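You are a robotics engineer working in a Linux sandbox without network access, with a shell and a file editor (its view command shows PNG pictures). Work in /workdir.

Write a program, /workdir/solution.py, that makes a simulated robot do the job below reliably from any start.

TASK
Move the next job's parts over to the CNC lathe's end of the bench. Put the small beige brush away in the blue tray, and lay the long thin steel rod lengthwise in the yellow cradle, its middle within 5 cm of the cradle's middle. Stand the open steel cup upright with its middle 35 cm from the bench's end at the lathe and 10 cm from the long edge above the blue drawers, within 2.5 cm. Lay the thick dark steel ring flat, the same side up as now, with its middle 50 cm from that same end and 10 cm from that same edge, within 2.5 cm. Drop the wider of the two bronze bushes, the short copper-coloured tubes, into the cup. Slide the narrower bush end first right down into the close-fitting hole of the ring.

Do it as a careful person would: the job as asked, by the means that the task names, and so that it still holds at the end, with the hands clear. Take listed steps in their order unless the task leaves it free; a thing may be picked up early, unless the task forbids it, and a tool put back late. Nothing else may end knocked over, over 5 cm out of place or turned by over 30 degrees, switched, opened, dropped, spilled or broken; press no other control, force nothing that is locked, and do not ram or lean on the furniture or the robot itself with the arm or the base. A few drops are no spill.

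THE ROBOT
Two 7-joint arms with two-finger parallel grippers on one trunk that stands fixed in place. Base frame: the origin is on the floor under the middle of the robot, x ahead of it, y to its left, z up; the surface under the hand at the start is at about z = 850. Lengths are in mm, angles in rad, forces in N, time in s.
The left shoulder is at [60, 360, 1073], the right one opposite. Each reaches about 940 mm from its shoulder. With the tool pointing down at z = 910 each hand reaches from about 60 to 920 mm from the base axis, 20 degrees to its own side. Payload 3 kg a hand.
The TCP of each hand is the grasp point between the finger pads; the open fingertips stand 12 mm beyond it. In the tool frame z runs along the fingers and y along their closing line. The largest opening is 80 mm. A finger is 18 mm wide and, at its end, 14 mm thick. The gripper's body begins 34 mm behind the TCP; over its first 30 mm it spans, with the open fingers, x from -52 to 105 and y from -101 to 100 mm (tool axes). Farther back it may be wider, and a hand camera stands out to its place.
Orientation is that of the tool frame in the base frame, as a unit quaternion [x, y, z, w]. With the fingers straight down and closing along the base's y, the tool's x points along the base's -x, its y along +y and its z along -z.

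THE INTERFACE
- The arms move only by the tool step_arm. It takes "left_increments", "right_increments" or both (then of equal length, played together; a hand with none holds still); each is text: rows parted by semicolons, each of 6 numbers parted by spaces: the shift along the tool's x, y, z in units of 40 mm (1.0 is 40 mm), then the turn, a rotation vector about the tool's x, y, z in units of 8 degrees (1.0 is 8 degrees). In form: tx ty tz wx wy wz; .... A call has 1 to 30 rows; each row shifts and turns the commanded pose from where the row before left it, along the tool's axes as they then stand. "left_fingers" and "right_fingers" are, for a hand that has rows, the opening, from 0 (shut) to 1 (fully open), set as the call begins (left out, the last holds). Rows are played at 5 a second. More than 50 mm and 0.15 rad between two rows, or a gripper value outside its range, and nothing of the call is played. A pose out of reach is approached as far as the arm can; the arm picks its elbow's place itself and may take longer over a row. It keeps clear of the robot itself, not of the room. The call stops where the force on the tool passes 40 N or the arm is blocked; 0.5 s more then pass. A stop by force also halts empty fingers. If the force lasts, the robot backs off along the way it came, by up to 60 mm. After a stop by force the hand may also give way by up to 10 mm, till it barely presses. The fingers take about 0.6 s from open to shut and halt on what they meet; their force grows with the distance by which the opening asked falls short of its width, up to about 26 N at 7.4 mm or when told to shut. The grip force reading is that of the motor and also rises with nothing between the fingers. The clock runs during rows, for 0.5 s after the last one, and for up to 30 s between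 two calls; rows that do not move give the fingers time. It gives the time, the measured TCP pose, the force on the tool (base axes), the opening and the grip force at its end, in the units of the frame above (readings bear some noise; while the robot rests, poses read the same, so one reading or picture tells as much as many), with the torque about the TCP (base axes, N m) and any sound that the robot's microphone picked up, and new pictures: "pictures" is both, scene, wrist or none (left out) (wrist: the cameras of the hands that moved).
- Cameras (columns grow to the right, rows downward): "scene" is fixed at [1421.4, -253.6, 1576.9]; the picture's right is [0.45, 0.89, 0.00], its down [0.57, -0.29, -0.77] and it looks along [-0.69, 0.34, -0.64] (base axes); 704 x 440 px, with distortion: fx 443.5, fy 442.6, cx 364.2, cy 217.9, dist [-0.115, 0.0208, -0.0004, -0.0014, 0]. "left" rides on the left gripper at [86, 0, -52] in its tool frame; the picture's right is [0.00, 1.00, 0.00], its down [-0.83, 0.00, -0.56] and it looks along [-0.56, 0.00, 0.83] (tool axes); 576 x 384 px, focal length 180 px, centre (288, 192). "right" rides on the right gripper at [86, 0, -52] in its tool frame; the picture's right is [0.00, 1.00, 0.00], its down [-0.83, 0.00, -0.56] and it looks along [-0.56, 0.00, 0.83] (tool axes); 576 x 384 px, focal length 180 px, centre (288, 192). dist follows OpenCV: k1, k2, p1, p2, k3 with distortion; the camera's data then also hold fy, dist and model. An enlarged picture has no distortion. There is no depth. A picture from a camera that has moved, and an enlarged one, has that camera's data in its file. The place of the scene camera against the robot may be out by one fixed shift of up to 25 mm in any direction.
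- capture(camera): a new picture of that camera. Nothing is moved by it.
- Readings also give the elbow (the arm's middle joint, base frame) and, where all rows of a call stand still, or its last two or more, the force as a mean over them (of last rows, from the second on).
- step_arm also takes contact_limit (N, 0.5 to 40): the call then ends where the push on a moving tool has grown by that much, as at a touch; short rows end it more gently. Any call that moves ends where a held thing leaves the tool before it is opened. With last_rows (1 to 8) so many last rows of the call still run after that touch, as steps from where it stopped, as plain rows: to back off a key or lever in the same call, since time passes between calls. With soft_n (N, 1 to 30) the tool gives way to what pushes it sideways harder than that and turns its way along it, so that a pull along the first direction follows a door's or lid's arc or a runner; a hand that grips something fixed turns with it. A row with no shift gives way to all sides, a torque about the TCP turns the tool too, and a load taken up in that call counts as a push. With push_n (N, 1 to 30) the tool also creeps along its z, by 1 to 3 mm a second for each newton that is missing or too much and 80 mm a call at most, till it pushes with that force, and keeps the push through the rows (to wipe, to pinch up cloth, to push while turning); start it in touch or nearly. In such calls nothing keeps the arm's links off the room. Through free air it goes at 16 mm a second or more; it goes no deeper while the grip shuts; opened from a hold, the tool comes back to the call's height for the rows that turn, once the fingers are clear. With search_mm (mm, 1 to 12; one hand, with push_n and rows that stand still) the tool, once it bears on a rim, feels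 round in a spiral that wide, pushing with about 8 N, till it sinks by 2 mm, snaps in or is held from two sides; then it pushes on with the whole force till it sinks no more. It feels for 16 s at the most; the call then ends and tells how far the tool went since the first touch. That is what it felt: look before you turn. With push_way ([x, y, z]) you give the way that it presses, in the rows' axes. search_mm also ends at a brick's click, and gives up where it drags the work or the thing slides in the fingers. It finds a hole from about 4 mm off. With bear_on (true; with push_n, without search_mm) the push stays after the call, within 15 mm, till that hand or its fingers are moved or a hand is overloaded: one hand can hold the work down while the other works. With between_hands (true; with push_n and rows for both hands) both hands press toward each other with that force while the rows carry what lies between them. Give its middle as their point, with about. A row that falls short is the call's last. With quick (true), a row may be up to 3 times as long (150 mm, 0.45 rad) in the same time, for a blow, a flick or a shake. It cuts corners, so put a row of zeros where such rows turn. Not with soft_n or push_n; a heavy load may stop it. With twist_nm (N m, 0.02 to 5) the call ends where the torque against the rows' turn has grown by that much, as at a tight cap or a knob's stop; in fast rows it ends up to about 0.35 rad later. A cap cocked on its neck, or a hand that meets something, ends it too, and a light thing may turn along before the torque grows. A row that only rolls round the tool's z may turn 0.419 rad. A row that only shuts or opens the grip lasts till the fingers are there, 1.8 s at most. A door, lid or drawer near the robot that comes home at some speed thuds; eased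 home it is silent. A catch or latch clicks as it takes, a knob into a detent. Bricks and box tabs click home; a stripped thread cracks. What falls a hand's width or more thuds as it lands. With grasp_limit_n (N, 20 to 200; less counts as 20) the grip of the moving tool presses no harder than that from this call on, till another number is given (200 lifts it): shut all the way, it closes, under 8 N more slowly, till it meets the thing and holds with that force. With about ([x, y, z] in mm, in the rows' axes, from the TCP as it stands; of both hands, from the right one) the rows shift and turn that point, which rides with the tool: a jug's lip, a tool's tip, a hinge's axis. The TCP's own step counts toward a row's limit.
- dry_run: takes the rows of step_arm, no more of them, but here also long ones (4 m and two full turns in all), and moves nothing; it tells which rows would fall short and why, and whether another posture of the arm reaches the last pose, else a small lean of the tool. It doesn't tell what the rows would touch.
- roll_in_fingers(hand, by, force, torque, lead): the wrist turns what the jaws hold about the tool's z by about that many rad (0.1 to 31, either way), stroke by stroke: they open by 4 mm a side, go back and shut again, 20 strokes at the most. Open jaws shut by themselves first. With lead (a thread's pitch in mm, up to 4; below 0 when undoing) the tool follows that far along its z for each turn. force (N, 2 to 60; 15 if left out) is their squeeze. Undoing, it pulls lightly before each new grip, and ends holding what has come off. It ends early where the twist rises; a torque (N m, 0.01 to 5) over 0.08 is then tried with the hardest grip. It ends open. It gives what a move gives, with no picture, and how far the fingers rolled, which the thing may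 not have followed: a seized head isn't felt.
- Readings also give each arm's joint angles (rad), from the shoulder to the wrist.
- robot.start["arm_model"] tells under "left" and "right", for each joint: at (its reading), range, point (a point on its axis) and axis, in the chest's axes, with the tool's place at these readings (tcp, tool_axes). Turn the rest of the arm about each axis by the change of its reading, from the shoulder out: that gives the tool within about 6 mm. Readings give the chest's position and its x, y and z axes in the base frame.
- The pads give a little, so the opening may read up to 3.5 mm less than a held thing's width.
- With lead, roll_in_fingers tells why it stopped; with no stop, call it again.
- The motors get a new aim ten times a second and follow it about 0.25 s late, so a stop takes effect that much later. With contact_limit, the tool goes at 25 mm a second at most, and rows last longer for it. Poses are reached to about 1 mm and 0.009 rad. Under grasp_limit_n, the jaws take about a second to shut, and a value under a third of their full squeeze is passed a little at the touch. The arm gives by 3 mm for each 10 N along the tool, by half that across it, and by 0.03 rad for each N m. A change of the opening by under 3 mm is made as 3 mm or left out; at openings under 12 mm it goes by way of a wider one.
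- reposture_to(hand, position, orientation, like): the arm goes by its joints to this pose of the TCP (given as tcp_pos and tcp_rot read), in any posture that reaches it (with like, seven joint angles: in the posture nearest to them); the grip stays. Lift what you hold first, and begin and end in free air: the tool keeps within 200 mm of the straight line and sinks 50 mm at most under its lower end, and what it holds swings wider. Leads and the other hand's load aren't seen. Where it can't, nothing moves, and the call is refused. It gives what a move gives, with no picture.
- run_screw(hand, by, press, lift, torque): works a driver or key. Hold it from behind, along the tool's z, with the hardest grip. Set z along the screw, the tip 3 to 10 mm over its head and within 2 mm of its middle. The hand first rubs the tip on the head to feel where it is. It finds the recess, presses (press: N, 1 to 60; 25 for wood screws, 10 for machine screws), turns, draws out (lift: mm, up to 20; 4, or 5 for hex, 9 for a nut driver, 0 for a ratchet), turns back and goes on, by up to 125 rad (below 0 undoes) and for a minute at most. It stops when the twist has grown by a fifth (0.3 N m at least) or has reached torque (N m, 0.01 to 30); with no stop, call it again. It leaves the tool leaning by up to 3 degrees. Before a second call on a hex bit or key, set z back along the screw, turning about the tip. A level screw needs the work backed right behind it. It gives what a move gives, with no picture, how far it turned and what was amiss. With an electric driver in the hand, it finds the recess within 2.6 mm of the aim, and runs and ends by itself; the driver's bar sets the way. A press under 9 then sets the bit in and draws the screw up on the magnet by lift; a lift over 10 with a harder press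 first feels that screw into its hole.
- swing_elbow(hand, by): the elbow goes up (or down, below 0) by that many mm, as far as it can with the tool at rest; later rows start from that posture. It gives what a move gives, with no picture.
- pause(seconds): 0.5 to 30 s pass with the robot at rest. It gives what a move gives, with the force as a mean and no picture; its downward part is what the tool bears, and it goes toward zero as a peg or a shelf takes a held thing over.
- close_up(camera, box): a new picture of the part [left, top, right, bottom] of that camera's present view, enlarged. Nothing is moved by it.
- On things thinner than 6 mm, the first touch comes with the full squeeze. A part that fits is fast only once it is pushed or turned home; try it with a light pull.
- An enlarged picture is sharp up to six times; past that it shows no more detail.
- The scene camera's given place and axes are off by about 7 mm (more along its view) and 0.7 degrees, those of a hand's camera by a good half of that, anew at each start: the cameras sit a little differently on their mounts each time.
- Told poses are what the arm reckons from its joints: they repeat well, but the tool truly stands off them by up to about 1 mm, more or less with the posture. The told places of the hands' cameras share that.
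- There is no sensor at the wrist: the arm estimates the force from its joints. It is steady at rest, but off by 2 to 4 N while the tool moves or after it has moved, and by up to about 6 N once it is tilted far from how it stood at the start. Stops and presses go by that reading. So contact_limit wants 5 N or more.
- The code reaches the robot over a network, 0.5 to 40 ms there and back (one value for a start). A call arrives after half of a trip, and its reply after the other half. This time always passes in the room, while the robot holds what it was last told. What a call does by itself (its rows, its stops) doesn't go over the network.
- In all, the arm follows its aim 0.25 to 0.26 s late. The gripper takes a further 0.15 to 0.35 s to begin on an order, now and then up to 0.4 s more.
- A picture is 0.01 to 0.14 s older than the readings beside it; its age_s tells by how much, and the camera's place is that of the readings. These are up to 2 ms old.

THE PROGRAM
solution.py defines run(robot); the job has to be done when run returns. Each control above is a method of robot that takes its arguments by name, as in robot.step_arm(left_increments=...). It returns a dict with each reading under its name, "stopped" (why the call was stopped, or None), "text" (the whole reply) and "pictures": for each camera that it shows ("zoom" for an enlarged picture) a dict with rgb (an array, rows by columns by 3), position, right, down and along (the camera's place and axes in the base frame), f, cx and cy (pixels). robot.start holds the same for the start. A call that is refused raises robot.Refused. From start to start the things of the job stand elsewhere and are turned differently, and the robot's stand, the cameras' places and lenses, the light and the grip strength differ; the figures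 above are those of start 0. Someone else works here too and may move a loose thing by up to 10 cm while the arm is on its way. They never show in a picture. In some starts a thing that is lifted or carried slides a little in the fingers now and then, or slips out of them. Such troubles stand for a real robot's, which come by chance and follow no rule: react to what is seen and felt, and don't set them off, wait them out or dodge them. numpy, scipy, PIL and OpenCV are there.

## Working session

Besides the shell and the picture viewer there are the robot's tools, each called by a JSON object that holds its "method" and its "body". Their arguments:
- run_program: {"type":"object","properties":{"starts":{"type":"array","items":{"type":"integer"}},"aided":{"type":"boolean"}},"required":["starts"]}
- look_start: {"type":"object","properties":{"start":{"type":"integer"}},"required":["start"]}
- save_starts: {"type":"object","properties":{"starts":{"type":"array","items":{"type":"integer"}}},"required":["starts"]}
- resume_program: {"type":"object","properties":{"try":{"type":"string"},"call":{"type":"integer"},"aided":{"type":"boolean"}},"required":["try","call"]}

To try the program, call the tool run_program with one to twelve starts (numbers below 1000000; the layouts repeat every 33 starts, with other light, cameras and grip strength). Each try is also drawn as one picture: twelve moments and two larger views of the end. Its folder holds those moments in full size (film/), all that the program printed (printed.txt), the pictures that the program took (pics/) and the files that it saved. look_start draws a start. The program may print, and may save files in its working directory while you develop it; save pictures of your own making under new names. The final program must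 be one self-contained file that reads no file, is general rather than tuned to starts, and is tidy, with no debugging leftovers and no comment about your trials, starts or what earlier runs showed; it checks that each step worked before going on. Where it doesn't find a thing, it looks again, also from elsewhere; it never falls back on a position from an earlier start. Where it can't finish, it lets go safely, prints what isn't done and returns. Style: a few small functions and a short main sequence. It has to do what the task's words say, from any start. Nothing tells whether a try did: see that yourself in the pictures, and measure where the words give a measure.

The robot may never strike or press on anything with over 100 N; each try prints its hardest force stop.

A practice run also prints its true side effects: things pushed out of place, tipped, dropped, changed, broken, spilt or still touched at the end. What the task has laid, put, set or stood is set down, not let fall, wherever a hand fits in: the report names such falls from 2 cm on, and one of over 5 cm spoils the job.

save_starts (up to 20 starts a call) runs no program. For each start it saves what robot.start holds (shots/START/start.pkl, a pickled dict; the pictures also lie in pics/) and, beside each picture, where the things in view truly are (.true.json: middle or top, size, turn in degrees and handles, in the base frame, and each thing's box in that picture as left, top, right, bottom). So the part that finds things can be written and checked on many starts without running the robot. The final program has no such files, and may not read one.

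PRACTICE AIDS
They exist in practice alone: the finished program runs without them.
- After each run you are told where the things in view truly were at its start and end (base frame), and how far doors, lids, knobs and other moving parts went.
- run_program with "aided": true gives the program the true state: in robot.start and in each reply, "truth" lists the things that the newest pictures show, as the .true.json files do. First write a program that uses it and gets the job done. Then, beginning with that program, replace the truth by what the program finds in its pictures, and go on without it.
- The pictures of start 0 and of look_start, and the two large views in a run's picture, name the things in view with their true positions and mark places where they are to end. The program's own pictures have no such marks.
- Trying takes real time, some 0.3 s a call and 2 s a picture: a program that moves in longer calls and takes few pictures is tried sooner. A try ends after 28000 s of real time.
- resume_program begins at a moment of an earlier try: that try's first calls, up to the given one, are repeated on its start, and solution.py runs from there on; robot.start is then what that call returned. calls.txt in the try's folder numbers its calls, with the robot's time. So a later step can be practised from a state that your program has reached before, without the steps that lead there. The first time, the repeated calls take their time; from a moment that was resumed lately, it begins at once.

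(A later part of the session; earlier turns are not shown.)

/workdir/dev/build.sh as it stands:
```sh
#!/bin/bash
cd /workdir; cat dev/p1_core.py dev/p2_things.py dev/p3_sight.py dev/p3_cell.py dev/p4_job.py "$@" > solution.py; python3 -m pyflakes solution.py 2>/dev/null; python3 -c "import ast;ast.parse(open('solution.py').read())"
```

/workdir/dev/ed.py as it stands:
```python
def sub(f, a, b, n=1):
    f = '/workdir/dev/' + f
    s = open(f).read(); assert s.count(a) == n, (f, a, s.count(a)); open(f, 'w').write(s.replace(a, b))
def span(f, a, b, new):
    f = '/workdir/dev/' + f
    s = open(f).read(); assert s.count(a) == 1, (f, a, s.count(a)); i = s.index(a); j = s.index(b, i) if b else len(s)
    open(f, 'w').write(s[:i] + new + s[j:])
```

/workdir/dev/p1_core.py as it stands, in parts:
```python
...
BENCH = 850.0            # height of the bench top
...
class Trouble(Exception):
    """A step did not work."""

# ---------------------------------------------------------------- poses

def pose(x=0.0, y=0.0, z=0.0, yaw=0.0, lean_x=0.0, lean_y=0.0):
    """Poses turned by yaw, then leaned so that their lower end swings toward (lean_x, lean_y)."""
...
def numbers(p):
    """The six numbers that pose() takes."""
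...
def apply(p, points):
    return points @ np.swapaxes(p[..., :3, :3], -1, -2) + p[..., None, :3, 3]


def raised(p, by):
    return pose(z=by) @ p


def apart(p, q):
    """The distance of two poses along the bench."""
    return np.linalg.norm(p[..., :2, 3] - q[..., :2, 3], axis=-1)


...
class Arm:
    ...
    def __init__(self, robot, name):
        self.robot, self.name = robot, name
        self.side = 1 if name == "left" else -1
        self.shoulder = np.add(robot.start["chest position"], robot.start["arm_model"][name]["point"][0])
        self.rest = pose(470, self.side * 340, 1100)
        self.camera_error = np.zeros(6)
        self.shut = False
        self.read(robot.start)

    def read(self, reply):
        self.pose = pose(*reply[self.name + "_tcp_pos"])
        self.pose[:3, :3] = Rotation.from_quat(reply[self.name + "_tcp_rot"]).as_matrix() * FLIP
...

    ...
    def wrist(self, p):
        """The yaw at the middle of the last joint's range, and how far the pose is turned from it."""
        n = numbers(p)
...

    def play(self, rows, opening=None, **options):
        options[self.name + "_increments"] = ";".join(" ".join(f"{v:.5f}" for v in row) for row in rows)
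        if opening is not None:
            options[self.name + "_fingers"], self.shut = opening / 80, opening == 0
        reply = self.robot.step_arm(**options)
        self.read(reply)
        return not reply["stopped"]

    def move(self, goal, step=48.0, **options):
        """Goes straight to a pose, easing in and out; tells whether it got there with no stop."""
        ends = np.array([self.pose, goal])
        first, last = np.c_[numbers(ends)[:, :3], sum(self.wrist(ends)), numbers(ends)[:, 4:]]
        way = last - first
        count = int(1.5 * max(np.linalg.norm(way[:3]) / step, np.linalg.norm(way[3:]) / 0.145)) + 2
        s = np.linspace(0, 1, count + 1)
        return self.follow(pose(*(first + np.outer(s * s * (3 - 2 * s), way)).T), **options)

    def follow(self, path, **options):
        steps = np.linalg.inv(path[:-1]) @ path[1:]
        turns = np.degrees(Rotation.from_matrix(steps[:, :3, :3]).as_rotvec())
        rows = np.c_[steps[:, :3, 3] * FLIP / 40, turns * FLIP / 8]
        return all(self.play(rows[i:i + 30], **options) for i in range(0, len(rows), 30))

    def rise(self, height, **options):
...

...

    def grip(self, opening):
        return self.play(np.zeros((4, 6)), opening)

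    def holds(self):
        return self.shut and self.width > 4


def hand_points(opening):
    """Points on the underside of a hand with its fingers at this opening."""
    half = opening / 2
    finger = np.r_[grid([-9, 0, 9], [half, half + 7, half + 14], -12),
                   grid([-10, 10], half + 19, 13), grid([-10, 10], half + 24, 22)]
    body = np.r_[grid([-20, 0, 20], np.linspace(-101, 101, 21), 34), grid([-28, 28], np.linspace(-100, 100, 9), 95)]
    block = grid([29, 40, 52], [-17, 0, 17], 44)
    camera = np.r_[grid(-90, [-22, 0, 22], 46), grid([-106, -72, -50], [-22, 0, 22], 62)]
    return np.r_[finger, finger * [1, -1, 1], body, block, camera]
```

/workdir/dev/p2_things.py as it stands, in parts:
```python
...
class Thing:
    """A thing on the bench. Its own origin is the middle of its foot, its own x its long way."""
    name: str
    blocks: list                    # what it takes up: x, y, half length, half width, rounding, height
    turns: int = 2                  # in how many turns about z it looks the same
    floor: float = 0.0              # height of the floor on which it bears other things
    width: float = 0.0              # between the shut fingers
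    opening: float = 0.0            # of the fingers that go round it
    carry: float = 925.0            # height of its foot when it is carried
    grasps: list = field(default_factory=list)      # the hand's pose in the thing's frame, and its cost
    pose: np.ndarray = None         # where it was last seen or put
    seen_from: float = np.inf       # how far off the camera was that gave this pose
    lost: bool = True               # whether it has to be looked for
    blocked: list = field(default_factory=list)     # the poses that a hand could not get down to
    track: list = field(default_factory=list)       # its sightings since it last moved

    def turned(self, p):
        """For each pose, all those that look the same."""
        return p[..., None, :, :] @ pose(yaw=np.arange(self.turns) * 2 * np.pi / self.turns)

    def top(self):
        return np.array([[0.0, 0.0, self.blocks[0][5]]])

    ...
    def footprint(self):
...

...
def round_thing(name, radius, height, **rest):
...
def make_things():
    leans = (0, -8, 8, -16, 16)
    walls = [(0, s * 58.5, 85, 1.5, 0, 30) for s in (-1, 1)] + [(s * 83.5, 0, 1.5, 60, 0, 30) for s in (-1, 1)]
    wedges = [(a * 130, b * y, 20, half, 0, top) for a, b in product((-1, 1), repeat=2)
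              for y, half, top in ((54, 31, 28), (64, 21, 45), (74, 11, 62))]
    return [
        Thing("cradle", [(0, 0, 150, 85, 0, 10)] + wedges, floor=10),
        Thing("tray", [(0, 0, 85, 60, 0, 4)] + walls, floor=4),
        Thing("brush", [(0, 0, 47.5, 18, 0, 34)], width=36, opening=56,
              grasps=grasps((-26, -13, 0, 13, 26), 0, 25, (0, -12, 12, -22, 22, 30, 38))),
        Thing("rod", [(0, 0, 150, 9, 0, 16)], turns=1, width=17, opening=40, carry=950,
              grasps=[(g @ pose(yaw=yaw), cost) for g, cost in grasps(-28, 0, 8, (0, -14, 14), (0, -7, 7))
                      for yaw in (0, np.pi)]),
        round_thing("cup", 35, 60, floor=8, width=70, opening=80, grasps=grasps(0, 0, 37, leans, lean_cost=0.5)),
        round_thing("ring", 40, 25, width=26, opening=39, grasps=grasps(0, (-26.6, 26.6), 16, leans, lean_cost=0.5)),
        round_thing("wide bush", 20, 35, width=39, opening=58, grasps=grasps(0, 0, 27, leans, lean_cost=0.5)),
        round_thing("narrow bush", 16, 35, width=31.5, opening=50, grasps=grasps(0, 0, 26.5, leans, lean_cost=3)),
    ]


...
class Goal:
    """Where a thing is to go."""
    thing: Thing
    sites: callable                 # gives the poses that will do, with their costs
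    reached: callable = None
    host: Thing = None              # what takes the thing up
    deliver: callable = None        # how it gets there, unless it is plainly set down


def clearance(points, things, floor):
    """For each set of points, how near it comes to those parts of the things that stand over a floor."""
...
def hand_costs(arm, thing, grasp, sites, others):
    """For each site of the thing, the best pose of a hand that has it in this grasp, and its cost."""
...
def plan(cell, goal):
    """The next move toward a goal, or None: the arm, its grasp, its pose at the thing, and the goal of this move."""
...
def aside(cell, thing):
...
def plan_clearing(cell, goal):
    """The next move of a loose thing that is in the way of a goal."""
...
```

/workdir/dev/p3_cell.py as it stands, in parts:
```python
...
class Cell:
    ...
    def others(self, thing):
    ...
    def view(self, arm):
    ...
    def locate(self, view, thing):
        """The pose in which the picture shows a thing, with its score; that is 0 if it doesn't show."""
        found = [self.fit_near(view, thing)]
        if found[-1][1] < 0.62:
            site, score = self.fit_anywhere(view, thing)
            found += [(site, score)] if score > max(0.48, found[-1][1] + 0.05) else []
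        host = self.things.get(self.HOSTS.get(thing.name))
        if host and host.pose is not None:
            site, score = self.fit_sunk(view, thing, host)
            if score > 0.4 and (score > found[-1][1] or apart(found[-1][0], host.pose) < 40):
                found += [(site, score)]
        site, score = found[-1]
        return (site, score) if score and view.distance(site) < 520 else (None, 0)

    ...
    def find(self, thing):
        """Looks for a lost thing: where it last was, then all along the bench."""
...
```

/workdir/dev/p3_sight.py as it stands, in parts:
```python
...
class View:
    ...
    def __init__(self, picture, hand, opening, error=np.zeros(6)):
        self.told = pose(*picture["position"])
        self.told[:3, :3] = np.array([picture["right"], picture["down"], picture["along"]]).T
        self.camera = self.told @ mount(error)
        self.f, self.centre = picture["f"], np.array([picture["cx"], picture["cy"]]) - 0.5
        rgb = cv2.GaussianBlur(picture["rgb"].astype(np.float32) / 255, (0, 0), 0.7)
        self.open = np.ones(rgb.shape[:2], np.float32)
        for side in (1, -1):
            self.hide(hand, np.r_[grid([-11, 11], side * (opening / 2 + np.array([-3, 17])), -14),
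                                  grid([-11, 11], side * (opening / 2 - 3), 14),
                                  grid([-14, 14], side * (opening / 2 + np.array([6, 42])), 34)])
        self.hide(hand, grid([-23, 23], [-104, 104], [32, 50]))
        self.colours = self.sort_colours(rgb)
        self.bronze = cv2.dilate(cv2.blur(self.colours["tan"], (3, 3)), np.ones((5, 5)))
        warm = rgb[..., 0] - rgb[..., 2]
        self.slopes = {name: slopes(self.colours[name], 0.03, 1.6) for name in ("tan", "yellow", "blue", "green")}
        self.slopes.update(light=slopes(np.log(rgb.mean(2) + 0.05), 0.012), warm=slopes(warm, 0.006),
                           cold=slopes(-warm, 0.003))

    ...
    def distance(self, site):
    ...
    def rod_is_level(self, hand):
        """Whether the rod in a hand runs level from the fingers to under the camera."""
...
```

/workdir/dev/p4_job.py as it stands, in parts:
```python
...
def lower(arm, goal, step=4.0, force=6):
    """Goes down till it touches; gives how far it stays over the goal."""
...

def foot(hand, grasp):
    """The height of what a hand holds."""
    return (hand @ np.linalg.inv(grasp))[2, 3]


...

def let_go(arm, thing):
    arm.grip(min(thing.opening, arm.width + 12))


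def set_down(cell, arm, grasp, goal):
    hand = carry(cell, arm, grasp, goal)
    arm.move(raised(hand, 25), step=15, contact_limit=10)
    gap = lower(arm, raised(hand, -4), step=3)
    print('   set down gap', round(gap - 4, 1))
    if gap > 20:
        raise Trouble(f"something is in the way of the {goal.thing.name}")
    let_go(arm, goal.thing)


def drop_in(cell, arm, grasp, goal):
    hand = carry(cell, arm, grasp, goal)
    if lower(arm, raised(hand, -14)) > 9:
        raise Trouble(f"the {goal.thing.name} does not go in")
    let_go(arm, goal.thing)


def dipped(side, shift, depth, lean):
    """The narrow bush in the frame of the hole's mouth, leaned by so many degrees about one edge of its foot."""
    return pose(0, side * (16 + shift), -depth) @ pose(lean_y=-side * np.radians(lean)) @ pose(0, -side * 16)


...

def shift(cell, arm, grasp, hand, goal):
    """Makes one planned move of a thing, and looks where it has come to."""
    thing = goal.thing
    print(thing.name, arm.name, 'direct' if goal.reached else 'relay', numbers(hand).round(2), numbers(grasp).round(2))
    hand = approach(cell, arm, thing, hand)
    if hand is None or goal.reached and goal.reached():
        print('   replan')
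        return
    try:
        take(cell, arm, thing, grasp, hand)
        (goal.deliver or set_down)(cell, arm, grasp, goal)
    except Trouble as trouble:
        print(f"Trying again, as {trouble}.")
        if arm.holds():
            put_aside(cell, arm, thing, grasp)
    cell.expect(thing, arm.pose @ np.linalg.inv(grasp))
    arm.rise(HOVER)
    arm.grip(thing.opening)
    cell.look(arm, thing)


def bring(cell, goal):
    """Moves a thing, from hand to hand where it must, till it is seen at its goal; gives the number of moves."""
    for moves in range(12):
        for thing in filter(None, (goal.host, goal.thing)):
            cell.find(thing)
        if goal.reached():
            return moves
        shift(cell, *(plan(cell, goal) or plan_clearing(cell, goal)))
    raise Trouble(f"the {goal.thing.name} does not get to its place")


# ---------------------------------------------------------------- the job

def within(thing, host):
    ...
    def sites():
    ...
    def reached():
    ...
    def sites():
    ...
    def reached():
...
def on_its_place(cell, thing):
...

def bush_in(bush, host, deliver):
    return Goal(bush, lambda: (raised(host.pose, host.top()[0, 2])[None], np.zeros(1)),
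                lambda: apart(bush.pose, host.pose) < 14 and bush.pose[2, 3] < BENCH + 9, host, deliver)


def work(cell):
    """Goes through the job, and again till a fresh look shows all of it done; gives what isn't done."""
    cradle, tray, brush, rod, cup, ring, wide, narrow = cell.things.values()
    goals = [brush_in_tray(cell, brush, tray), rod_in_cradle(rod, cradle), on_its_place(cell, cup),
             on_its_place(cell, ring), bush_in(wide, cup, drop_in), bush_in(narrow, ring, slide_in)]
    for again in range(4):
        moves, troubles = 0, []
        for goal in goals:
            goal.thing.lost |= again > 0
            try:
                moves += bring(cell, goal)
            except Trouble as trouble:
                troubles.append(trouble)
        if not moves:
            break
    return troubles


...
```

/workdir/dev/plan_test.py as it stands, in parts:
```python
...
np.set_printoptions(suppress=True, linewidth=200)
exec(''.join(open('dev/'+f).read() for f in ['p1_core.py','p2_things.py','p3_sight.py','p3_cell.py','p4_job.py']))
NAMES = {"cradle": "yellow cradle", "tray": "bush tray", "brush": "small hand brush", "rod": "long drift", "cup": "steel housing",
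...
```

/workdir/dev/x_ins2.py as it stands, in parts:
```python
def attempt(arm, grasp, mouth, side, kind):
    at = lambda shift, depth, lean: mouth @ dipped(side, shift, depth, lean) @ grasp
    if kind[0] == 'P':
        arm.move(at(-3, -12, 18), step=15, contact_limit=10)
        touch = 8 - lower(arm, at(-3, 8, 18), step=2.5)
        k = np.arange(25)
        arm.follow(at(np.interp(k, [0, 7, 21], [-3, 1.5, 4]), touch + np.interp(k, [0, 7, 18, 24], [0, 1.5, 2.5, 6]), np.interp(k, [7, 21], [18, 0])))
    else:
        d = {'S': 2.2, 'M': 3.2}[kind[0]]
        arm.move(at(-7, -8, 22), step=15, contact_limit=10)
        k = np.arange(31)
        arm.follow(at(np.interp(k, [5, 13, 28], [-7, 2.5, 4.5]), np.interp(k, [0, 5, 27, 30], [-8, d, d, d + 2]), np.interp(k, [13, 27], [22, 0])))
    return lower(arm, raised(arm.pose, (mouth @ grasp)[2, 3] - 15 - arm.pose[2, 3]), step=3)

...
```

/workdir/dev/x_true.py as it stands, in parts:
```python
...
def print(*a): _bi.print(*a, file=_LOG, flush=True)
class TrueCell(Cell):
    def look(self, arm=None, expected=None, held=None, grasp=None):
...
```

```bash
cd /workdir/dev && cp -r . ../dev_backup_$(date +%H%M) 2>/dev/null; cat > e1.py <<'E'
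from ed import *
# arms
sub('p1_core.py', '''        self.shut = False
        self.read(robot.start)''', '''        self.gripped = None     # the width of what the fingers have shut on
        self.read(robot.start)''')
sub('p1_core.py', '''            options[self.name + "_fingers"], self.shut = opening / 80, opening == 0
''', '''            options[self.name + "_fingers"], self.gripped = opening / 80, None
''')
span('p1_core.py', '    def move(self, goal', '    def follow(', '''    def way(self, goal, step):
        """The poses on the straight way to a goal, easing in and out."""
        ends = np.array([self.pose, goal])
        first, last = np.c_[numbers(ends)[:, :3], sum(self.wrist(ends)), numbers(ends)[:, 4:]]
        way = last - first
        count = int(1.5 * max(np.linalg.norm(way[:3]) / step, np.linalg.norm(way[3:]) / min(0.145, step / 100))) + 2
        s = np.linspace(0, 1, count + 1)
        return pose(*(first + np.outer(s * s * (3 - 2 * s), way)).T)

    def move(self, goal, step=48.0, **options):
        """Goes straight to a pose; tells whether it got there with no stop."""
        return self.follow(self.way(goal, step), **options)

''')
span('p1_core.py', '    def grip(self', '\n\ndef hand_points', '''    def grip(self, opening):
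        self.play(np.zeros((4, 6)), opening)
        self.gripped = None if opening else self.width

    def holds(self):
        return self.gripped is not None and self.width > max(self.gripped - 5, 4)
''')
# things
sub('p2_things.py', '''    carry: float = 925.0            # height of its foot when it is carried
''', '''    lift: float = 25.0              # over the bench when it is carried, at the least
''')
sub('p2_things.py', '''    blocked: list''', '''    settled: bool = True            # whether it left the hand as it was meant to
    blocked: list''')
sub('p2_things.py', 'carry=950', 'lift=100')
sub('p2_things.py', '''        round_thing("narrow bush", 16, 35, width=31.5, opening=50, grasps=grasps(0, 0, 26.5, leans, lean_cost=3)),
''', '''        round_thing("narrow bush", 16, 35, width=31.5, opening=50,
                    grasps=grasps(0, 0, 26.5, leans, lean_cost=3) + [(pose(z=41.5), 60)]),
''')
sub('p2_things.py', '''    deliver: callable = None        # how it gets there, unless it is plainly set down
''', '''    deliver: callable = None        # how it gets there, unless it is plainly set down
    first: "Goal" = None            # what has to hold before
''')
sub('p3_cell.py', "view.distance(site) < 520 else", "view.distance(site) < view.range else")
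sub('p3_sight.py', '''        self.f, self.centre =''', '''        self.range = min(520, 3.2 * (self.camera[2, 3] - BENCH))
        self.f, self.centre =''')
# handling
span('p4_job.py', 'def foot(', 'def let_go(', '''def lifted(hand, grasp, lift):
    """The hand's pose with the foot of what it holds so far over the bench."""
    return raised(hand, BENCH + lift - (hand @ np.linalg.inv(grasp))[..., 2, 3])


def take(cell, arm, thing, grasp, hand):
    if not arm.move(raised(hand, 40), contact_limit=10) or lower(arm, hand, step=6) > 3:
        thing.blocked.append(hand)
        raise Trouble(f"the hand does not get down to the {thing.name}")
    arm.grip(0)
    if abs(arm.width - thing.width) > 5:
        arm.grip(thing.opening)
        raise Trouble(f"the {thing.name} is not between the fingers")
    thing.settled = False
    if thing.name == "rod" and arm.move(lifted(hand, grasp, thing.lift), step=15) and not cell.view(arm).rod_is_level(arm.pose):
        lower(arm, hand, step=6)
        let_go(arm, thing)
        raise Trouble("the rod hangs askew")


def haul(cell, arm, thing, grasp, goal):
    """Carries a thing slowly to a pose of the hand, and no higher than what lies along its way asks for."""
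    way = arm.way(goal, step=12)
    points = np.r_[apply(np.linalg.inv(grasp), thing.footprint()), hand_points(thing.width)]
    lifts = thing.lift + np.arange(0, 60, 5)
    free = [clearance(apply(lifted(way, grasp, lift + 20), points), cell.others(thing), BENCH) > 35 for lift in lifts]
    heights = lifted(way, grasp, lifts[np.argmax(free, axis=0)])[:, 2, 3]
    heights[[0, -1]] = np.maximum(heights, way[:, 2, 3])[[0, -1]]
    rows = np.arange(len(way))
    way[:, 2, 3] = (heights - 6 * np.abs(rows - rows[:, None])).max(1)
    if not (arm.holds() and arm.rise(way[0, 2, 3]) and arm.follow(np.r_[[arm.pose], way[1:]]) and arm.holds()):
        raise Trouble(f"the {thing.name} was lost on the way")


def carry(cell, arm, grasp, goal, landing=best_landing):
    """Brings what the hand holds over its best site, as it looks from there; gives the hand's pose at the site."""
    for looks in range(4):
        hand = landing(cell, arm, grasp, goal)
        if looks and apart(hand, arm.pose) < 10 and np.abs(hand - arm.pose)[:3, :3].max() < 0.3:
            break
        haul(cell, arm, goal.thing, grasp, lifted(hand, grasp, 75 if goal.host else 0))
        cell.look(arm, goal.host, goal.thing, grasp)
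        if goal.host and goal.host.lost or goal.first and not goal.first.reached():
            raise Trouble(f"the {goal.host.name} is not where it was")
    return hand


''')
span('p4_job.py', 'def let_go(', 'def dipped(', '''def let_go(arm, thing):
    thing.settled = arm.holds()
    arm.grip(min(thing.opening, thing.width + 12))


def set_down(cell, arm, grasp, goal):
    hand = carry(cell, arm, grasp, goal)
    arm.move(raised(hand, 25), step=15, contact_limit=10)
    gap = lower(arm, raised(hand, -4), step=3)
    print('   set down gap', round(gap - 4, 1))
    if gap > 20 or not arm.holds():
        raise Trouble(f"the {goal.thing.name} was not set down")
    let_go(arm, goal.thing)


def drop_in(cell, arm, grasp, goal):
    hand = carry(cell, arm, grasp, goal)
    if lower(arm, raised(hand, -14)) > 9 or not arm.holds():
        raise Trouble(f"the {goal.thing.name} does not go in")
    let_go(arm, goal.thing)


''')
span('p4_job.py', 'def dipped(', 'def shift(', '''def dipped(side, shift, depth, lean=22):
    """The narrow bush in the frame of the hole's mouth, leaned by so many degrees about one edge of its foot."""
    return pose(0, side * (16 + shift), -depth) @ pose(lean_y=-side * np.radians(lean)) @ pose(0, -side * 16)


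def best_dip(cell, arm, grasp, goal):
    """The cost of dipping the bush into its hole, the hand's upright pose at the mouth, and the side to lean to."""
    options = []
    for side in (1, -1):
        leaned = dipped(side, 5, 0) @ grasp
        hands, costs = hand_costs(arm, goal.thing, leaned, goal.sites()[0], cell.others(goal.thing))
        options.append((costs[0], hands[0] @ np.linalg.inv(leaned) @ grasp, side))
    return min(options, key=lambda option: option[0])


def dip(arm, grasp, mouth, side):
    """Feels for the ring's face, dips the bush's edge into the hole and rights the bush against the hole's side;
    gives how deep it then goes in."""
    arm.move(mouth @ dipped(side, 8, -12) @ grasp, step=15, contact_limit=10)
    face = lower(arm, mouth @ dipped(side, 8, 5) @ grasp, step=1.5) - 5
    mouth = raised(mouth, face)
    keys = [(0, 8, 0, 22), (2, 8, -4, 22), (7, -7, -4, 22), (12, -7, DIP, 22), (20, 2.5, DIP, 22), (34, 4.5, DIP, 0), (37, 4.5, DIP + 2, 0)]
    rows, *values = np.transpose(keys)
    arm.follow(mouth @ dipped(side, *(np.interp(np.arange(38), rows, value) for value in values)) @ grasp)
    depth = 15 - lower(arm, raised(arm.pose, (mouth @ grasp)[2, 3] - 15 - arm.pose[2, 3]), step=3)
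    print('   slide face', round(face, 1), 'depth', round(depth, 1), 'side', side)
    return depth


DIP = 2.7


def slide_in(cell, arm, grasp, goal):
    mouth = carry(cell, arm, grasp, goal, lambda *args: best_dip(*args)[1]) @ np.linalg.inv(grasp)
    cost, _, side = best_dip(cell, arm, grasp, goal)
    if not np.isfinite(cost) or dip(arm, grasp, mouth, side) < 1.7 or not arm.holds():
        raise Trouble("the narrow bush does not go in")
    let_go(arm, goal.thing)
    press_home(arm, BENCH + goal.thing.top()[0, 2] + 12)


def press_home(arm, height):
    """Presses on the bush with the fingertips, crosswise by turns, till the hand gets down to this height."""
    for force in (20, 20, 30, 30):
        x, y, _, yaw = numbers(arm.pose)[:4]
        hand = pose(x, y, height, yaw - np.sign(arm.wrist(arm.pose)[1]) * np.pi / 2)
        arm.rise(height + 32)
        arm.move(raised(hand, 32), opening=6)
        gap = lower(arm, raised(hand, -4), step=3, force=force) - 4
        print('   press', round(gap, 1))
        if gap < 2.5:
            return
    raise Trouble("the narrow bush does not go right down")


def put_aside(cell, arm, thing, grasp):
    """Lets go safely of what the hand holds."""
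    with suppress(Trouble):
        set_down(cell, arm, grasp, aside(cell, thing))
    if arm.holds():
        lower(arm, lifted(arm.pose, grasp, -4))
        let_go(arm, thing)


''')
sub('p4_job.py', "    if hand is None or goal.reached and goal.reached():", "    if hand is None:")
span('p4_job.py', 'def bring(', '\n\n# ------', '''def bring(cell, goal):
    """Moves a thing, from hand to hand where it must, till it is seen at its goal; gives the number of moves."""
    for moves in range(12):
        if goal.first:
            bring(cell, goal.first)
        for thing in filter(None, (goal.host, goal.thing)):
            cell.find(thing)
        move = None if goal.reached() and goal.thing.settled else plan(cell, goal)
        if goal.reached() and not move:
            return moves
        shift(cell, *(move or plan_clearing(cell, goal)))
    raise Trouble(f"the {goal.thing.name} does not get to its place")
''')
span('p4_job.py', 'def bush_in(', 'def work(', '''def bush_in(cell, bush, host, deliver):
    return Goal(bush, lambda: (raised(host.pose, host.top()[0, 2])[None], np.zeros(1)),
                lambda: apart(bush.pose, host.pose) < 14 and bush.pose[2, 3] < BENCH + 9,
                host, deliver, on_its_place(cell, host))


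''')
sub('p4_job.py', "bush_in(wide, cup, drop_in), bush_in(narrow, ring, slide_in)", "bush_in(cell, wide, cup, drop_in), bush_in(cell, narrow, ring, slide_in)")
E
python3 e1.py && grep -n "foot(\|\.carry\|\.shut" p*.py hooks.py x_true.py
```

```text
(no output)
```

```bash
cd /workdir/dev && cat > e2.py <<'E'
from ed import *
sub('p1_core.py', "np.linalg.norm(way[3:]) / min(0.145, step / 100)", "np.linalg.norm(way[3:]) / 0.145")
sub('p4_job.py', "    if hand is None:\n        print", "    if hand is None or goal.reached and goal.reached() and thing.settled:\n        print")
sub('p4_job.py', "np.arange(0, 60, 5)", "np.arange(0, 70, 5)")
sub('p4_job.py', "[(0, 8, 0, 22), (2, 8, -4, 22), (7, -7, -4, 22), (12, -7, DIP, 22), (20, 2.5, DIP, 22), (34, 4.5, DIP, 0), (37, 4.5, DIP + 2, 0)]",
    "[(0, 8, 0, 22), (1, 8, -4, 22), (4, -7, -4, 22), (8, -7, DIP, 22), (14, 2.5, DIP, 22), (27, 4.5, DIP, 0), (30, 4.5, DIP + 2, 0)]")
sub('p4_job.py', "np.arange(38)", "np.arange(31)")
E
python3 e2.py; cat > x_ins3.py <<'E'

class NoisyCell(TrueCell):
    def look(self, arm=None, expected=None, held=None, grasp=None):
        TrueCell.look(self, arm, expected, held, grasp)
        bush, ring = self.things['narrow bush'], self.things['ring']
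        self.true_ring = ring.pose.copy(); ring.pose = pose(*self.e) @ ring.pose
        if held is bush: self.net = (np.linalg.inv(arm.pose) @ np.r_[bush.centre, 1])[:2] + self.e @ arm.pose[:2, :2]

def run(robot):
    global DIP
    cell = NoisyCell(robot); cell.e = np.zeros(2); cell.net = np.zeros(2); cell.look(); bush, ring = cell.things['narrow bush'], cell.things['ring']
    rng = np.random.default_rng(int(robot.start['left_tcp_pos'][0] * 10))
    goal = bush_in(cell, bush, ring, slide_in); goal.first = None
    for trial in range(N):
        DIP = DIPS[trial % len(DIPS)]; cell.e = rng.normal(size=2) * 1.1; cell.look()
        if bush.tilt > 10 or ring.pose[2, 3] > 852: print('end', bush.tilt); break
        try:
            if goal.reached():
                arm, grasp, hand, g = plan(cell, aside(cell, bush))
                shift(cell, arm, grasp, pose(*hand[:3, 3], numbers(hand)[3] + rng.uniform(-.3, .3)), g)
            for _ in range(3):
                move = plan(cell, goal)
                if move is None: break
                r0 = cell.true_ring
                shift(cell, *move)
                if move[3] is goal:
                    print('R', DIP, move[0].name[0], cell.net.round(1), 'z', bush.centre[2], 'tilt', bush.tilt, 'moved %.0f' % apart(cell.true_ring, r0)); break
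        except Trouble as t:
            print('trouble', t)
    for arm in cell.arms: arm.rise(1000)
DIPS = [2.2, 3.2, 4.0]; N = 12
E
./build.sh dev/x_true.py dev/x_ins3.py
```

```text
(no output)
```

{"method": "run_program", "body": {"starts": [68,69,74,77,76,70], "aided": true}}

```text
start 68: the program ran to its end; ended at 937 s after 435 calls; force stops 0; side effects: none; picture: runs/016_start68/film.png
truly, at the start (base frame, mm): small hand brush middle [790.0, -200.0, 877.0], turned 0.0 degrees; bush tray top [944.0, 248.0, 854.0], turned 63.0 degrees; long drift middle [611.0, 341.0, 858.0], turned -176.0 degrees; yellow cradle seat top [790.0, -200.0, 877.0], turned -90.0 degrees; steel housing middle [566.0, -122.0, 880.0], turned -139.0 degrees; bench front strip top [645.0, 100.0, 850.0], turned -90.0 degrees; ring gauge middle [700.0, 40.0, 862.0], turned -90.0 degrees; large bronze bush middle [655.0, 133.0, 867.0], turned 90.0 degrees; small bronze bush middle [598.0, 291.0, 867.0], turned -95.0 degrees; ring gauge bore top [700.0, 40.0, 850.0], turned -90.0 degrees; yellow cradle middle [790.0, -200.0, 881.0], turned -90.0 degrees; turret index button middle [600.0, -612.0, 1078.0], slid to -0.0 (shut 0.0, open 4.0); work light switch middle [610.0, -607.0, 1208.0], turned to 30.0 degrees (shut -30.0, open 30.0); chuck button middle [700.0, -612.0, 1078.0], slid to -0.0 (shut 0.0, open 4.0); speed dial middle [750.0, -607.0, 1208.0], turned to 0.0 degrees (shut -50.0, open 50.0); spindle jog button middle [500.0, -612.0, 1078.0], slid to -0.0 (shut 0.0, open 4.0)
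truly, at the end (base frame, mm): small hand brush middle [790.0, -200.0, 877.0], turned 0.0 degrees; bush tray top [944.0, 248.0, 854.0], turned 63.0 degrees; long drift middle [611.0, 341.0, 858.0], turned -176.0 degrees; yellow cradle seat top [790.0, -200.0, 877.0], turned -90.0 degrees; steel housing middle [566.0, -122.0, 880.0], turned -139.0 degrees; bench front strip top [645.0, 100.0, 850.0], turned -90.0 degrees; ring gauge middle [663.0, 41.0, 862.0], turned -90.0 degrees; large bronze bush middle [655.0, 133.0, 867.0], turned 90.0 degrees; small bronze bush middle [664.0, 41.0, 867.0], turned 56.0 degrees; ring gauge bore top [663.0, 41.0, 850.0], turned -90.0 degrees; spindle jog button middle [500.0, -612.0, 1078.0], slid to -0.0 (shut 0.0, open 4.0); lathe emergency stop middle [440.0, -595.0, 1205.0], slid to 0.0 (shut 0.0, open 7.0); lube button middle [400.0, -612.0, 1078.0], slid to -0.0 (shut 0.0, open 4.0); turret index button middle [600.0, -612.0, 1078.0], slid to -0.0 (shut 0.0, open 4.0); yellow cradle middle [790.0, -200.0, 881.0], turned -90.0 degrees; work light switch middle [610.0, -607.0, 1208.0], turned to 30.0 degrees (shut -30.0, open 30.0)
truly, parts that move: turret index button slides from 0 (shut) to 4 (open) mm: -0 at the start, -0 to -0 on the way, -0 at the end; work light switch turns from -30 (shut) to 30 (open) degrees: 30 at the start, 30 to 30 on the way, 30 at the end; chuck button slides from 0 (shut) to 4 (open) mm: -0 at the start, -0 to -0 on the way, -0 at the end; speed dial turns from -50 (shut) to 50 (open) degrees: 0 at the start, 0 to 0 on the way, 0 at the end; spindle jog button slides from 0 (shut) to 4 (open) mm: -0 at the start, -0 to -0 on the way, -0 at the end; left bench drawer slides from 0 (shut) to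 400 (open) mm: 0 at the start, 0 to 0 on the way, 0 at the end; right bench drawer slides from 0 (shut) to 400 (open) mm: 0 at the start, 0 to 0 on the way, 0 at the end; lathe emergency stop slides from 0 (shut) to 7 (open) mm: 0 at the start, 0 to 0 on the way, 0 at the end

start 69: the program ran to its end; ended at 996 s after 480 calls; force stops 0; side effects: none; picture: runs/016_start69/film.png
truly, at the start (base frame, mm): small hand brush middle [840.0, -200.0, 877.0], turned 0.0 degrees; bush tray top [972.0, 321.0, 854.0], turned 52.0 degrees; long drift middle [785.0, 338.0, 858.0], turned -102.0 degrees; yellow cradle seat top [840.0, -200.0, 877.0], turned -90.0 degrees; steel housing middle [639.0, -35.0, 880.0], turned -170.0 degrees; bench front strip top [695.0, 100.0, 850.0], turned -90.0 degrees; ring gauge middle [738.0, 27.0, 862.0], turned 6.0 degrees; large bronze bush middle [680.0, 313.0, 867.0], turned -42.0 degrees; small bronze bush middle [615.0, 220.0, 867.0], turned -91.0 degrees; ring gauge bore top [738.0, 27.0, 850.0], turned 6.0 degrees; yellow cradle middle [840.0, -200.0, 881.0], turned -90.0 degrees; right bench drawer middle [747.0, -217.0, 734.0], slid to 0.0 (shut 0.0, open 400.0)
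truly, at the end (base frame, mm): small hand brush middle [840.0, -200.0, 877.0], turned 0.0 degrees; bush tray top [972.0, 321.0, 854.0], turned 52.0 degrees; long drift middle [785.0, 338.0, 858.0], turned -102.0 degrees; yellow cradle seat top [840.0, -200.0, 877.0], turned -90.0 degrees; steel housing middle [639.0, -35.0, 880.0], turned -170.0 degrees; bench front strip top [695.0, 100.0, 850.0], turned -90.0 degrees; ring gauge middle [757.0, 92.0, 862.0], turned 5.0 degrees; large bronze bush middle [680.0, 313.0, 867.0], turned -42.0 degrees; small bronze bush middle [757.0, 92.0, 867.0], turned -28.0 degrees; ring gauge bore top [757.0, 92.0, 850.0], turned 5.0 degrees; spindle jog button middle [550.0, -612.0, 1078.0], slid to -0.0 (shut 0.0, open 4.0); turret index button middle [650.0, -612.0, 1078.0], slid to -0.0 (shut 0.0, open 4.0); yellow cradle middle [840.0, -200.0, 881.0], turned -90.0 degrees; blue bush tray middle [972.0, 321.0, 865.0], turned 52.0 degrees; chuck button middle [750.0, -612.0, 1078.0], slid to -0.0 (shut 0.0, open 4.0); right bench drawer middle [747.0, -217.0, 734.0], slid to 0.0 (shut 0.0, open 400.0)
truly, parts that move: right bench drawer slides from 0 (shut) to 400 (open) mm: 0 at the start, 0 to 0 on the way, 0 at the end; turret index button slides from 0 (shut) to 4 (open) mm: -0 at the start, -0 to -0 on the way, -0 at the end; chuck button slides from 0 (shut) to 4 (open) mm: -0 at the start, -0 to -0 on the way, -0 at the end; left bench drawer slides from 0 (shut) to 400 (open) mm: 0 at the start, 0 to 0 on the way, 0 at the end; kitchen scale tare button slides from 0 (shut) to 2 (open) mm: -0 at the start, -0 to -0 on the way, -0 at the end; spindle jog button slides from 0 (shut) to 4 (open) mm: -0 at the start, -0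 to -0 on the way, -0 at the end

start 74: the program ran to its end; ended at 1073 s after 478 calls; force stops 0; side effects: none; picture: runs/016_start74/film.png
truly, at the start (base frame, mm): small hand brush middle [790.0, -200.0, 877.0], turned 0.0 degrees; bush tray top [938.0, 281.0, 854.0], turned 145.0 degrees; long drift middle [560.0, 266.0, 858.0], turned 112.0 degrees; yellow cradle seat top [790.0, -200.0, 877.0], turned -90.0 degrees; steel housing middle [577.0, -24.0, 880.0], turned -165.0 degrees; bench front strip top [645.0, 100.0, 850.0], turned -90.0 degrees; ring gauge middle [765.0, 119.0, 862.0], turned -108.0 degrees; large bronze bush middle [683.0, 330.0, 867.0], turned -131.0 degrees; small bronze bush middle [655.0, 231.0, 867.0], turned 174.0 degrees; ring gauge bore top [765.0, 119.0, 850.0], turned -108.0 degrees; work light switch middle [610.0, -607.0, 1208.0], turned to 30.0 degrees (shut -30.0, open 30.0); speed dial middle [750.0, -607.0, 1208.0], turned to 0.0 degrees (shut -50.0, open 50.0); lathe emergency stop middle [440.0, -595.0, 1205.0], slid to 0.0 (shut 0.0, open 7.0); turret index button middle [600.0, -612.0, 1078.0], slid to -0.0 (shut 0.0, open 4.0); yellow cradle middle [790.0, -200.0, 881.0], turned -90.0 degrees; chuck button middle [700.0, -612.0, 1078.0], slid to -0.0 (shut 0.0, open 4.0)
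truly, at the end (base frame, mm): small hand brush middle [790.0, -200.0, 877.0], turned 0.0 degrees; bush tray top [938.0, 281.0, 854.0], turned 145.0 degrees; long drift middle [560.0, 266.0, 858.0], turned 112.0 degrees; yellow cradle seat top [790.0, -200.0, 877.0], turned -90.0 degrees; steel housing middle [577.0, -24.0, 880.0], turned -165.0 degrees; bench front strip top [645.0, 100.0, 850.0], turned -90.0 degrees; ring gauge middle [786.0, 162.0, 862.0], turned -104.0 degrees; large bronze bush middle [683.0, 330.0, 867.0], turned -131.0 degrees; small bronze bush middle [786.0, 162.0, 867.0], turned 153.0 degrees; ring gauge bore top [786.0, 162.0, 850.0], turned -104.0 degrees; blue bush tray middle [938.0, 281.0, 865.0], turned 145.0 degrees; lathe emergency stop middle [440.0, -595.0, 1205.0], slid to 0.0 (shut 0.0, open 7.0); lube button middle [400.0, -612.0, 1078.0], slid to -0.0 (shut 0.0, open 4.0); turret index button middle [600.0, -612.0, 1078.0], slid to -0.0 (shut 0.0, open 4.0); work light switch middle [610.0, -607.0, 1208.0], turned to 30.0 degrees (shut -30.0, open 30.0); chuck button middle [700.0, -612.0, 1078.0], slid to -0.0 (shut 0.0, open 4.0)
truly, parts that move: work light switch turns from -30 (shut) to 30 (open) degrees: 30 at the start, 30 to 30 on the way, 30 at the end; speed dial turns from -50 (shut) to 50 (open) degrees: 0 at the start, 0 to 0 on the way, 0 at the end; lathe emergency stop slides from 0 (shut) to 7 (open) mm: 0 at the start, 0 to 0 on the way, 0 at the end; turret index button slides from 0 (shut) to 4 (open) mm: -0 at the start, -0 to -0 on the way, -0 at the end; chuck button slides from 0 (shut) to 4 (open) mm: -0 at the start, -0 to -0 on the way, -0 at the end; lube button slides from 0 (shut) to 4 (open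) mm: -0 at the start, -0 to -0 on the way, -0 at the end; left bench drawer slides from 0 (shut) to 400 (open) mm: 0 at the start, 0 to 0 on the way, 0 at the end; right bench drawer slides from 0 (shut) to 400 (open) mm: 0 at the start, 0 to 0 on the way, 0 at the end

start 77: the program ran to its end; ended at 95 s after 40 calls; force stops 0; side effects: none; picture: runs/016_start77/film.png
truly, at the start (base frame, mm): small hand brush middle [790.0, -200.0, 877.0], turned 0.0 degrees; bush tray top [940.0, 254.0, 854.0], turned 127.0 degrees; long drift middle [709.0, 402.0, 858.0], turned -179.0 degrees; yellow cradle seat top [790.0, -200.0, 877.0], turned -90.0 degrees; steel housing middle [564.0, 167.0, 880.0], turned 93.0 degrees; bench front strip top [645.0, 100.0, 850.0], turned -90.0 degrees; ring gauge middle [584.0, -128.0, 862.0], turned 90.0 degrees; large bronze bush middle [692.0, 222.0, 867.0], turned 50.0 degrees; small bronze bush middle [636.0, 132.0, 867.0], turned -5.0 degrees; ring gauge bore top [584.0, -128.0, 850.0], turned 90.0 degrees; yellow cradle middle [790.0, -200.0, 881.0], turned -90.0 degrees; work light switch middle [610.0, -607.0, 1208.0], turned to 30.0 degrees (shut -30.0, open 30.0); speed dial middle [750.0, -607.0, 1208.0], turned to 0.0 degrees (shut -50.0, open 50.0); turret index button middle [600.0, -612.0, 1078.0], slid to -0.0 (shut 0.0, open 4.0); chuck button middle [700.0, -612.0, 1078.0], slid to -0.0 (shut 0.0, open 4.0); lathe emergency stop middle [440.0, -595.0, 1205.0], slid to 0.0 (shut 0.0, open 7.0)
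truly, at the end (base frame, mm): small hand brush middle [790.0, -200.0, 877.0], turned 0.0 degrees; bush tray top [940.0, 254.0, 854.0], turned 127.0 degrees; long drift middle [709.0, 402.0, 858.0], turned -179.0 degrees; yellow cradle seat top [790.0, -200.0, 877.0], turned -90.0 degrees; steel housing middle [564.0, 167.0, 880.0], turned 93.0 degrees; bench front strip top [645.0, 100.0, 850.0], turned -90.0 degrees; ring gauge middle [584.0, -128.0, 862.0], turned 90.0 degrees; large bronze bush middle [692.0, 222.0, 867.0], turned 50.0 degrees; small bronze bush middle [586.0, -122.0, 888.0], turned -31.0 degrees; ring gauge bore top [584.0, -128.0, 850.0], turned 90.0 degrees; yellow cradle middle [790.0, -200.0, 881.0], turned -90.0 degrees; spindle jog button middle [500.0, -612.0, 1078.0], slid to -0.0 (shut 0.0, open 4.0); lathe emergency stop middle [440.0, -595.0, 1205.0], slid to 0.0 (shut 0.0, open 7.0); lube button middle [400.0, -612.0, 1078.0], slid to -0.0 (shut 0.0, open 4.0); right bench drawer middle [697.0, -217.0, 734.0], slid to 0.0 (shut 0.0, open 400.0); turret index button middle [600.0, -612.0, 1078.0], slid to -0.0 (shut 0.0, open 4.0)
truly, parts that move: work light switch turns from -30 (shut) to 30 (open) degrees: 30 at the start, 30 to 30 on the way, 30 at the end; speed dial turns from -50 (shut) to 50 (open) degrees: 0 at the start, 0 to 0 on the way, 0 at the end; turret index button slides from 0 (shut) to 4 (open) mm: -0 at the start, -0 to -0 on the way, -0 at the end; chuck button slides from 0 (shut) to 4 (open) mm: -0 at the start, -0 to -0 on the way, -0 at the end; lathe emergency stop slides from 0 (shut) to 7 (open) mm: 0 at the start, 0 to 0 on the way, 0 at the end; spindle jog button slides from 0 (shut) to 4 (open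) mm: -0 at the start, -0 to -0 on the way, -0 at the end; lube button slides from 0 (shut) to 4 (open) mm: -0 at the start, -0 to -0 on the way, -0 at the end; left bench drawer slides from 0 (shut) to 400 (open) mm: 0 at the start, 0 to 0 on the way, 0 at the end

start 76: the program ran to its end; ended at 905 s after 431 calls; force stops 0; side effects: none; picture: runs/016_start76/film.png
truly, at the start (base frame, mm): small hand brush middle [790.0, -250.0, 877.0], turned 0.0 degrees; bush tray top [929.0, 226.0, 854.0], turned -157.0 degrees; long drift middle [714.0, 410.0, 858.0], turned -153.0 degrees; yellow cradle seat top [790.0, -250.0, 877.0], turned -90.0 degrees; steel housing middle [634.0, -132.0, 880.0], turned -130.0 degrees; bench front strip top [645.0, 50.0, 850.0], turned -90.0 degrees; ring gauge middle [583.0, 78.0, 862.0], turned 98.0 degrees; large bronze bush middle [635.0, 156.0, 867.0], turned 5.0 degrees; small bronze bush middle [579.0, 151.0, 867.0], turned 0.0 degrees; ring gauge bore top [583.0, 78.0, 850.0], turned 98.0 degrees; yellow cradle middle [790.0, -250.0, 881.0], turned -90.0 degrees; kitchen scale tare button middle [804.0, 545.0, 869.0], slid to -0.0 (shut 0.0, open 2.0); left bench drawer middle [697.0, 367.0, 734.0], slid to 0.0 (shut 0.0, open 400.0); blue bush tray middle [929.0, 226.0, 865.0], turned -157.0 degrees; work light switch middle [610.0, -657.0, 1208.0], turned to 30.0 degrees (shut -30.0, open 30.0)
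truly, at the end (base frame, mm): small hand brush middle [790.0, -250.0, 877.0], turned 0.0 degrees; bush tray top [929.0, 226.0, 854.0], turned -157.0 degrees; long drift middle [714.0, 410.0, 858.0], turned -153.0 degrees; yellow cradle seat top [790.0, -250.0, 877.0], turned -90.0 degrees; steel housing middle [634.0, -132.0, 880.0], turned -130.0 degrees; bench front strip top [645.0, 50.0, 850.0], turned -90.0 degrees; ring gauge middle [560.0, 44.0, 862.0], turned 93.0 degrees; large bronze bush middle [635.0, 156.0, 867.0], turned 5.0 degrees; small bronze bush middle [565.0, 41.0, 888.0], turned -15.0 degrees; ring gauge bore top [560.0, 44.0, 850.0], turned 93.0 degrees; lathe emergency stop middle [440.0, -645.0, 1205.0], slid to 0.0 (shut 0.0, open 7.0); spindle jog button middle [500.0, -662.0, 1078.0], slid to -0.0 (shut 0.0, open 4.0); lube button middle [400.0, -662.0, 1078.0], slid to -0.0 (shut 0.0, open 4.0); turret index button middle [600.0, -662.0, 1078.0], slid to -0.0 (shut 0.0, open 4.0); work light switch middle [610.0, -657.0, 1208.0], turned to 30.0 degrees (shut -30.0, open 30.0); yellow cradle middle [790.0, -250.0, 881.0], turned -90.0 degrees
truly, parts that move: kitchen scale tare button slides from 0 (shut) to 2 (open) mm: -0 at the start, -0 to -0 on the way, -0 at the end; left bench drawer slides from 0 (shut) to 400 (open) mm: 0 at the start, 0 to 0 on the way, 0 at the end; work light switch turns from -30 (shut) to 30 (open) degrees: 30 at the start, 30 to 30 on the way, 30 at the end; lathe emergency stop slides from 0 (shut) to 7 (open) mm: 0 at the start, 0 to 0 on the way, 0 at the end; spindle jog button slides from 0 (shut) to 4 (open) mm: -0 at the start, -0 to -0 on the way, -0 at the end; lube button slides from 0 (shut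) to 4 (open) mm: -0 at the start, -0 to -0 on the way, -0 at the end; turret index button slides from 0 (shut) to 4 (open) mm: -0 at the start, -0 to -0 on the way, -0 at the end; chuck button slides from 0 (shut) to 4 (open) mm: -0 at the start, -0 to -0 on the way, -0 at the end

start 70: the program ran to its end; ended at 985 s after 458 calls; force stops 0; side effects: none; picture: runs/016_start70/film.png
truly, at the start (base frame, mm): small hand brush middle [790.0, -200.0, 877.0], turned 0.0 degrees; bush tray top [811.0, 349.0, 854.0], turned -94.0 degrees; long drift middle [604.0, 326.0, 858.0], turned -31.0 degrees; yellow cradle seat top [790.0, -200.0, 877.0], turned -90.0 degrees; steel housing middle [637.0, -136.0, 880.0], turned 126.0 degrees; bench front strip top [645.0, 100.0, 850.0], turned -90.0 degrees; ring gauge middle [765.0, 52.0, 862.0], turned -100.0 degrees; large bronze bush middle [617.0, 69.0, 867.0], turned -134.0 degrees; small bronze bush middle [573.0, 137.0, 867.0], turned 46.0 degrees; ring gauge bore top [765.0, 52.0, 850.0], turned -100.0 degrees; work light switch middle [610.0, -607.0, 1208.0], turned to 30.0 degrees (shut -30.0, open 30.0); turret index button middle [600.0, -612.0, 1078.0], slid to -0.0 (shut 0.0, open 4.0); speed dial middle [750.0, -607.0, 1208.0], turned to 0.0 degrees (shut -50.0, open 50.0); chuck button middle [700.0, -612.0, 1078.0], slid to -0.0 (shut 0.0, open 4.0); yellow cradle middle [790.0, -200.0, 881.0], turned -90.0 degrees; cycle stop button middle [800.0, -612.0, 1078.0], slid to -0.0 (shut 0.0, open 4.0)
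truly, at the end (base frame, mm): small hand brush middle [790.0, -200.0, 877.0], turned 0.0 degrees; bush tray top [811.0, 349.0, 854.0], turned -94.0 degrees; long drift middle [604.0, 326.0, 858.0], turned -31.0 degrees; yellow cradle seat top [790.0, -200.0, 877.0], turned -90.0 degrees; steel housing middle [637.0, -136.0, 880.0], turned 126.0 degrees; bench front strip top [645.0, 100.0, 850.0], turned -90.0 degrees; ring gauge middle [773.0, 105.0, 862.0], turned -105.0 degrees; large bronze bush middle [617.0, 69.0, 867.0], turned -134.0 degrees; small bronze bush middle [773.0, 105.0, 867.0], turned -87.0 degrees; ring gauge bore top [773.0, 105.0, 850.0], turned -105.0 degrees; spindle jog button middle [500.0, -612.0, 1078.0], slid to -0.0 (shut 0.0, open 4.0); lathe emergency stop middle [440.0, -595.0, 1205.0], slid to 0.0 (shut 0.0, open 7.0); blue bush tray middle [811.0, 349.0, 865.0], turned -94.0 degrees; turret index button middle [600.0, -612.0, 1078.0], slid to -0.0 (shut 0.0, open 4.0); work light switch middle [610.0, -607.0, 1208.0], turned to 30.0 degrees (shut -30.0, open 30.0); yellow cradle middle [790.0, -200.0, 881.0], turned -90.0 degrees
truly, parts that move: work light switch turns from -30 (shut) to 30 (open) degrees: 30 at the start, 30 to 30 on the way, 30 at the end; turret index button slides from 0 (shut) to 4 (open) mm: -0 at the start, -0 to -0 on the way, -0 at the end; speed dial turns from -50 (shut) to 50 (open) degrees: 0 at the start, 0 to 0 on the way, 0 at the end; chuck button slides from 0 (shut) to 4 (open) mm: -0 at the start, -0 to -0 on the way, -0 at the end; cycle stop button slides from 0 (shut) to 4 (open) mm: -0 at the start, -0 to -0 on the way, -0 at the end; left bench drawer slides from 0 (shut) to 400 (open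) mm: 0 at the start, 0 to 0 on the way, 0 at the end; right bench drawer slides from 0 (shut) to 400 (open) mm: 0 at the start, 0 to 0 on the way, 0 at the end; spindle jog button slides from 0 (shut) to 4 (open) mm: -0 at the start, -0 to -0 on the way, -0 at the end
```

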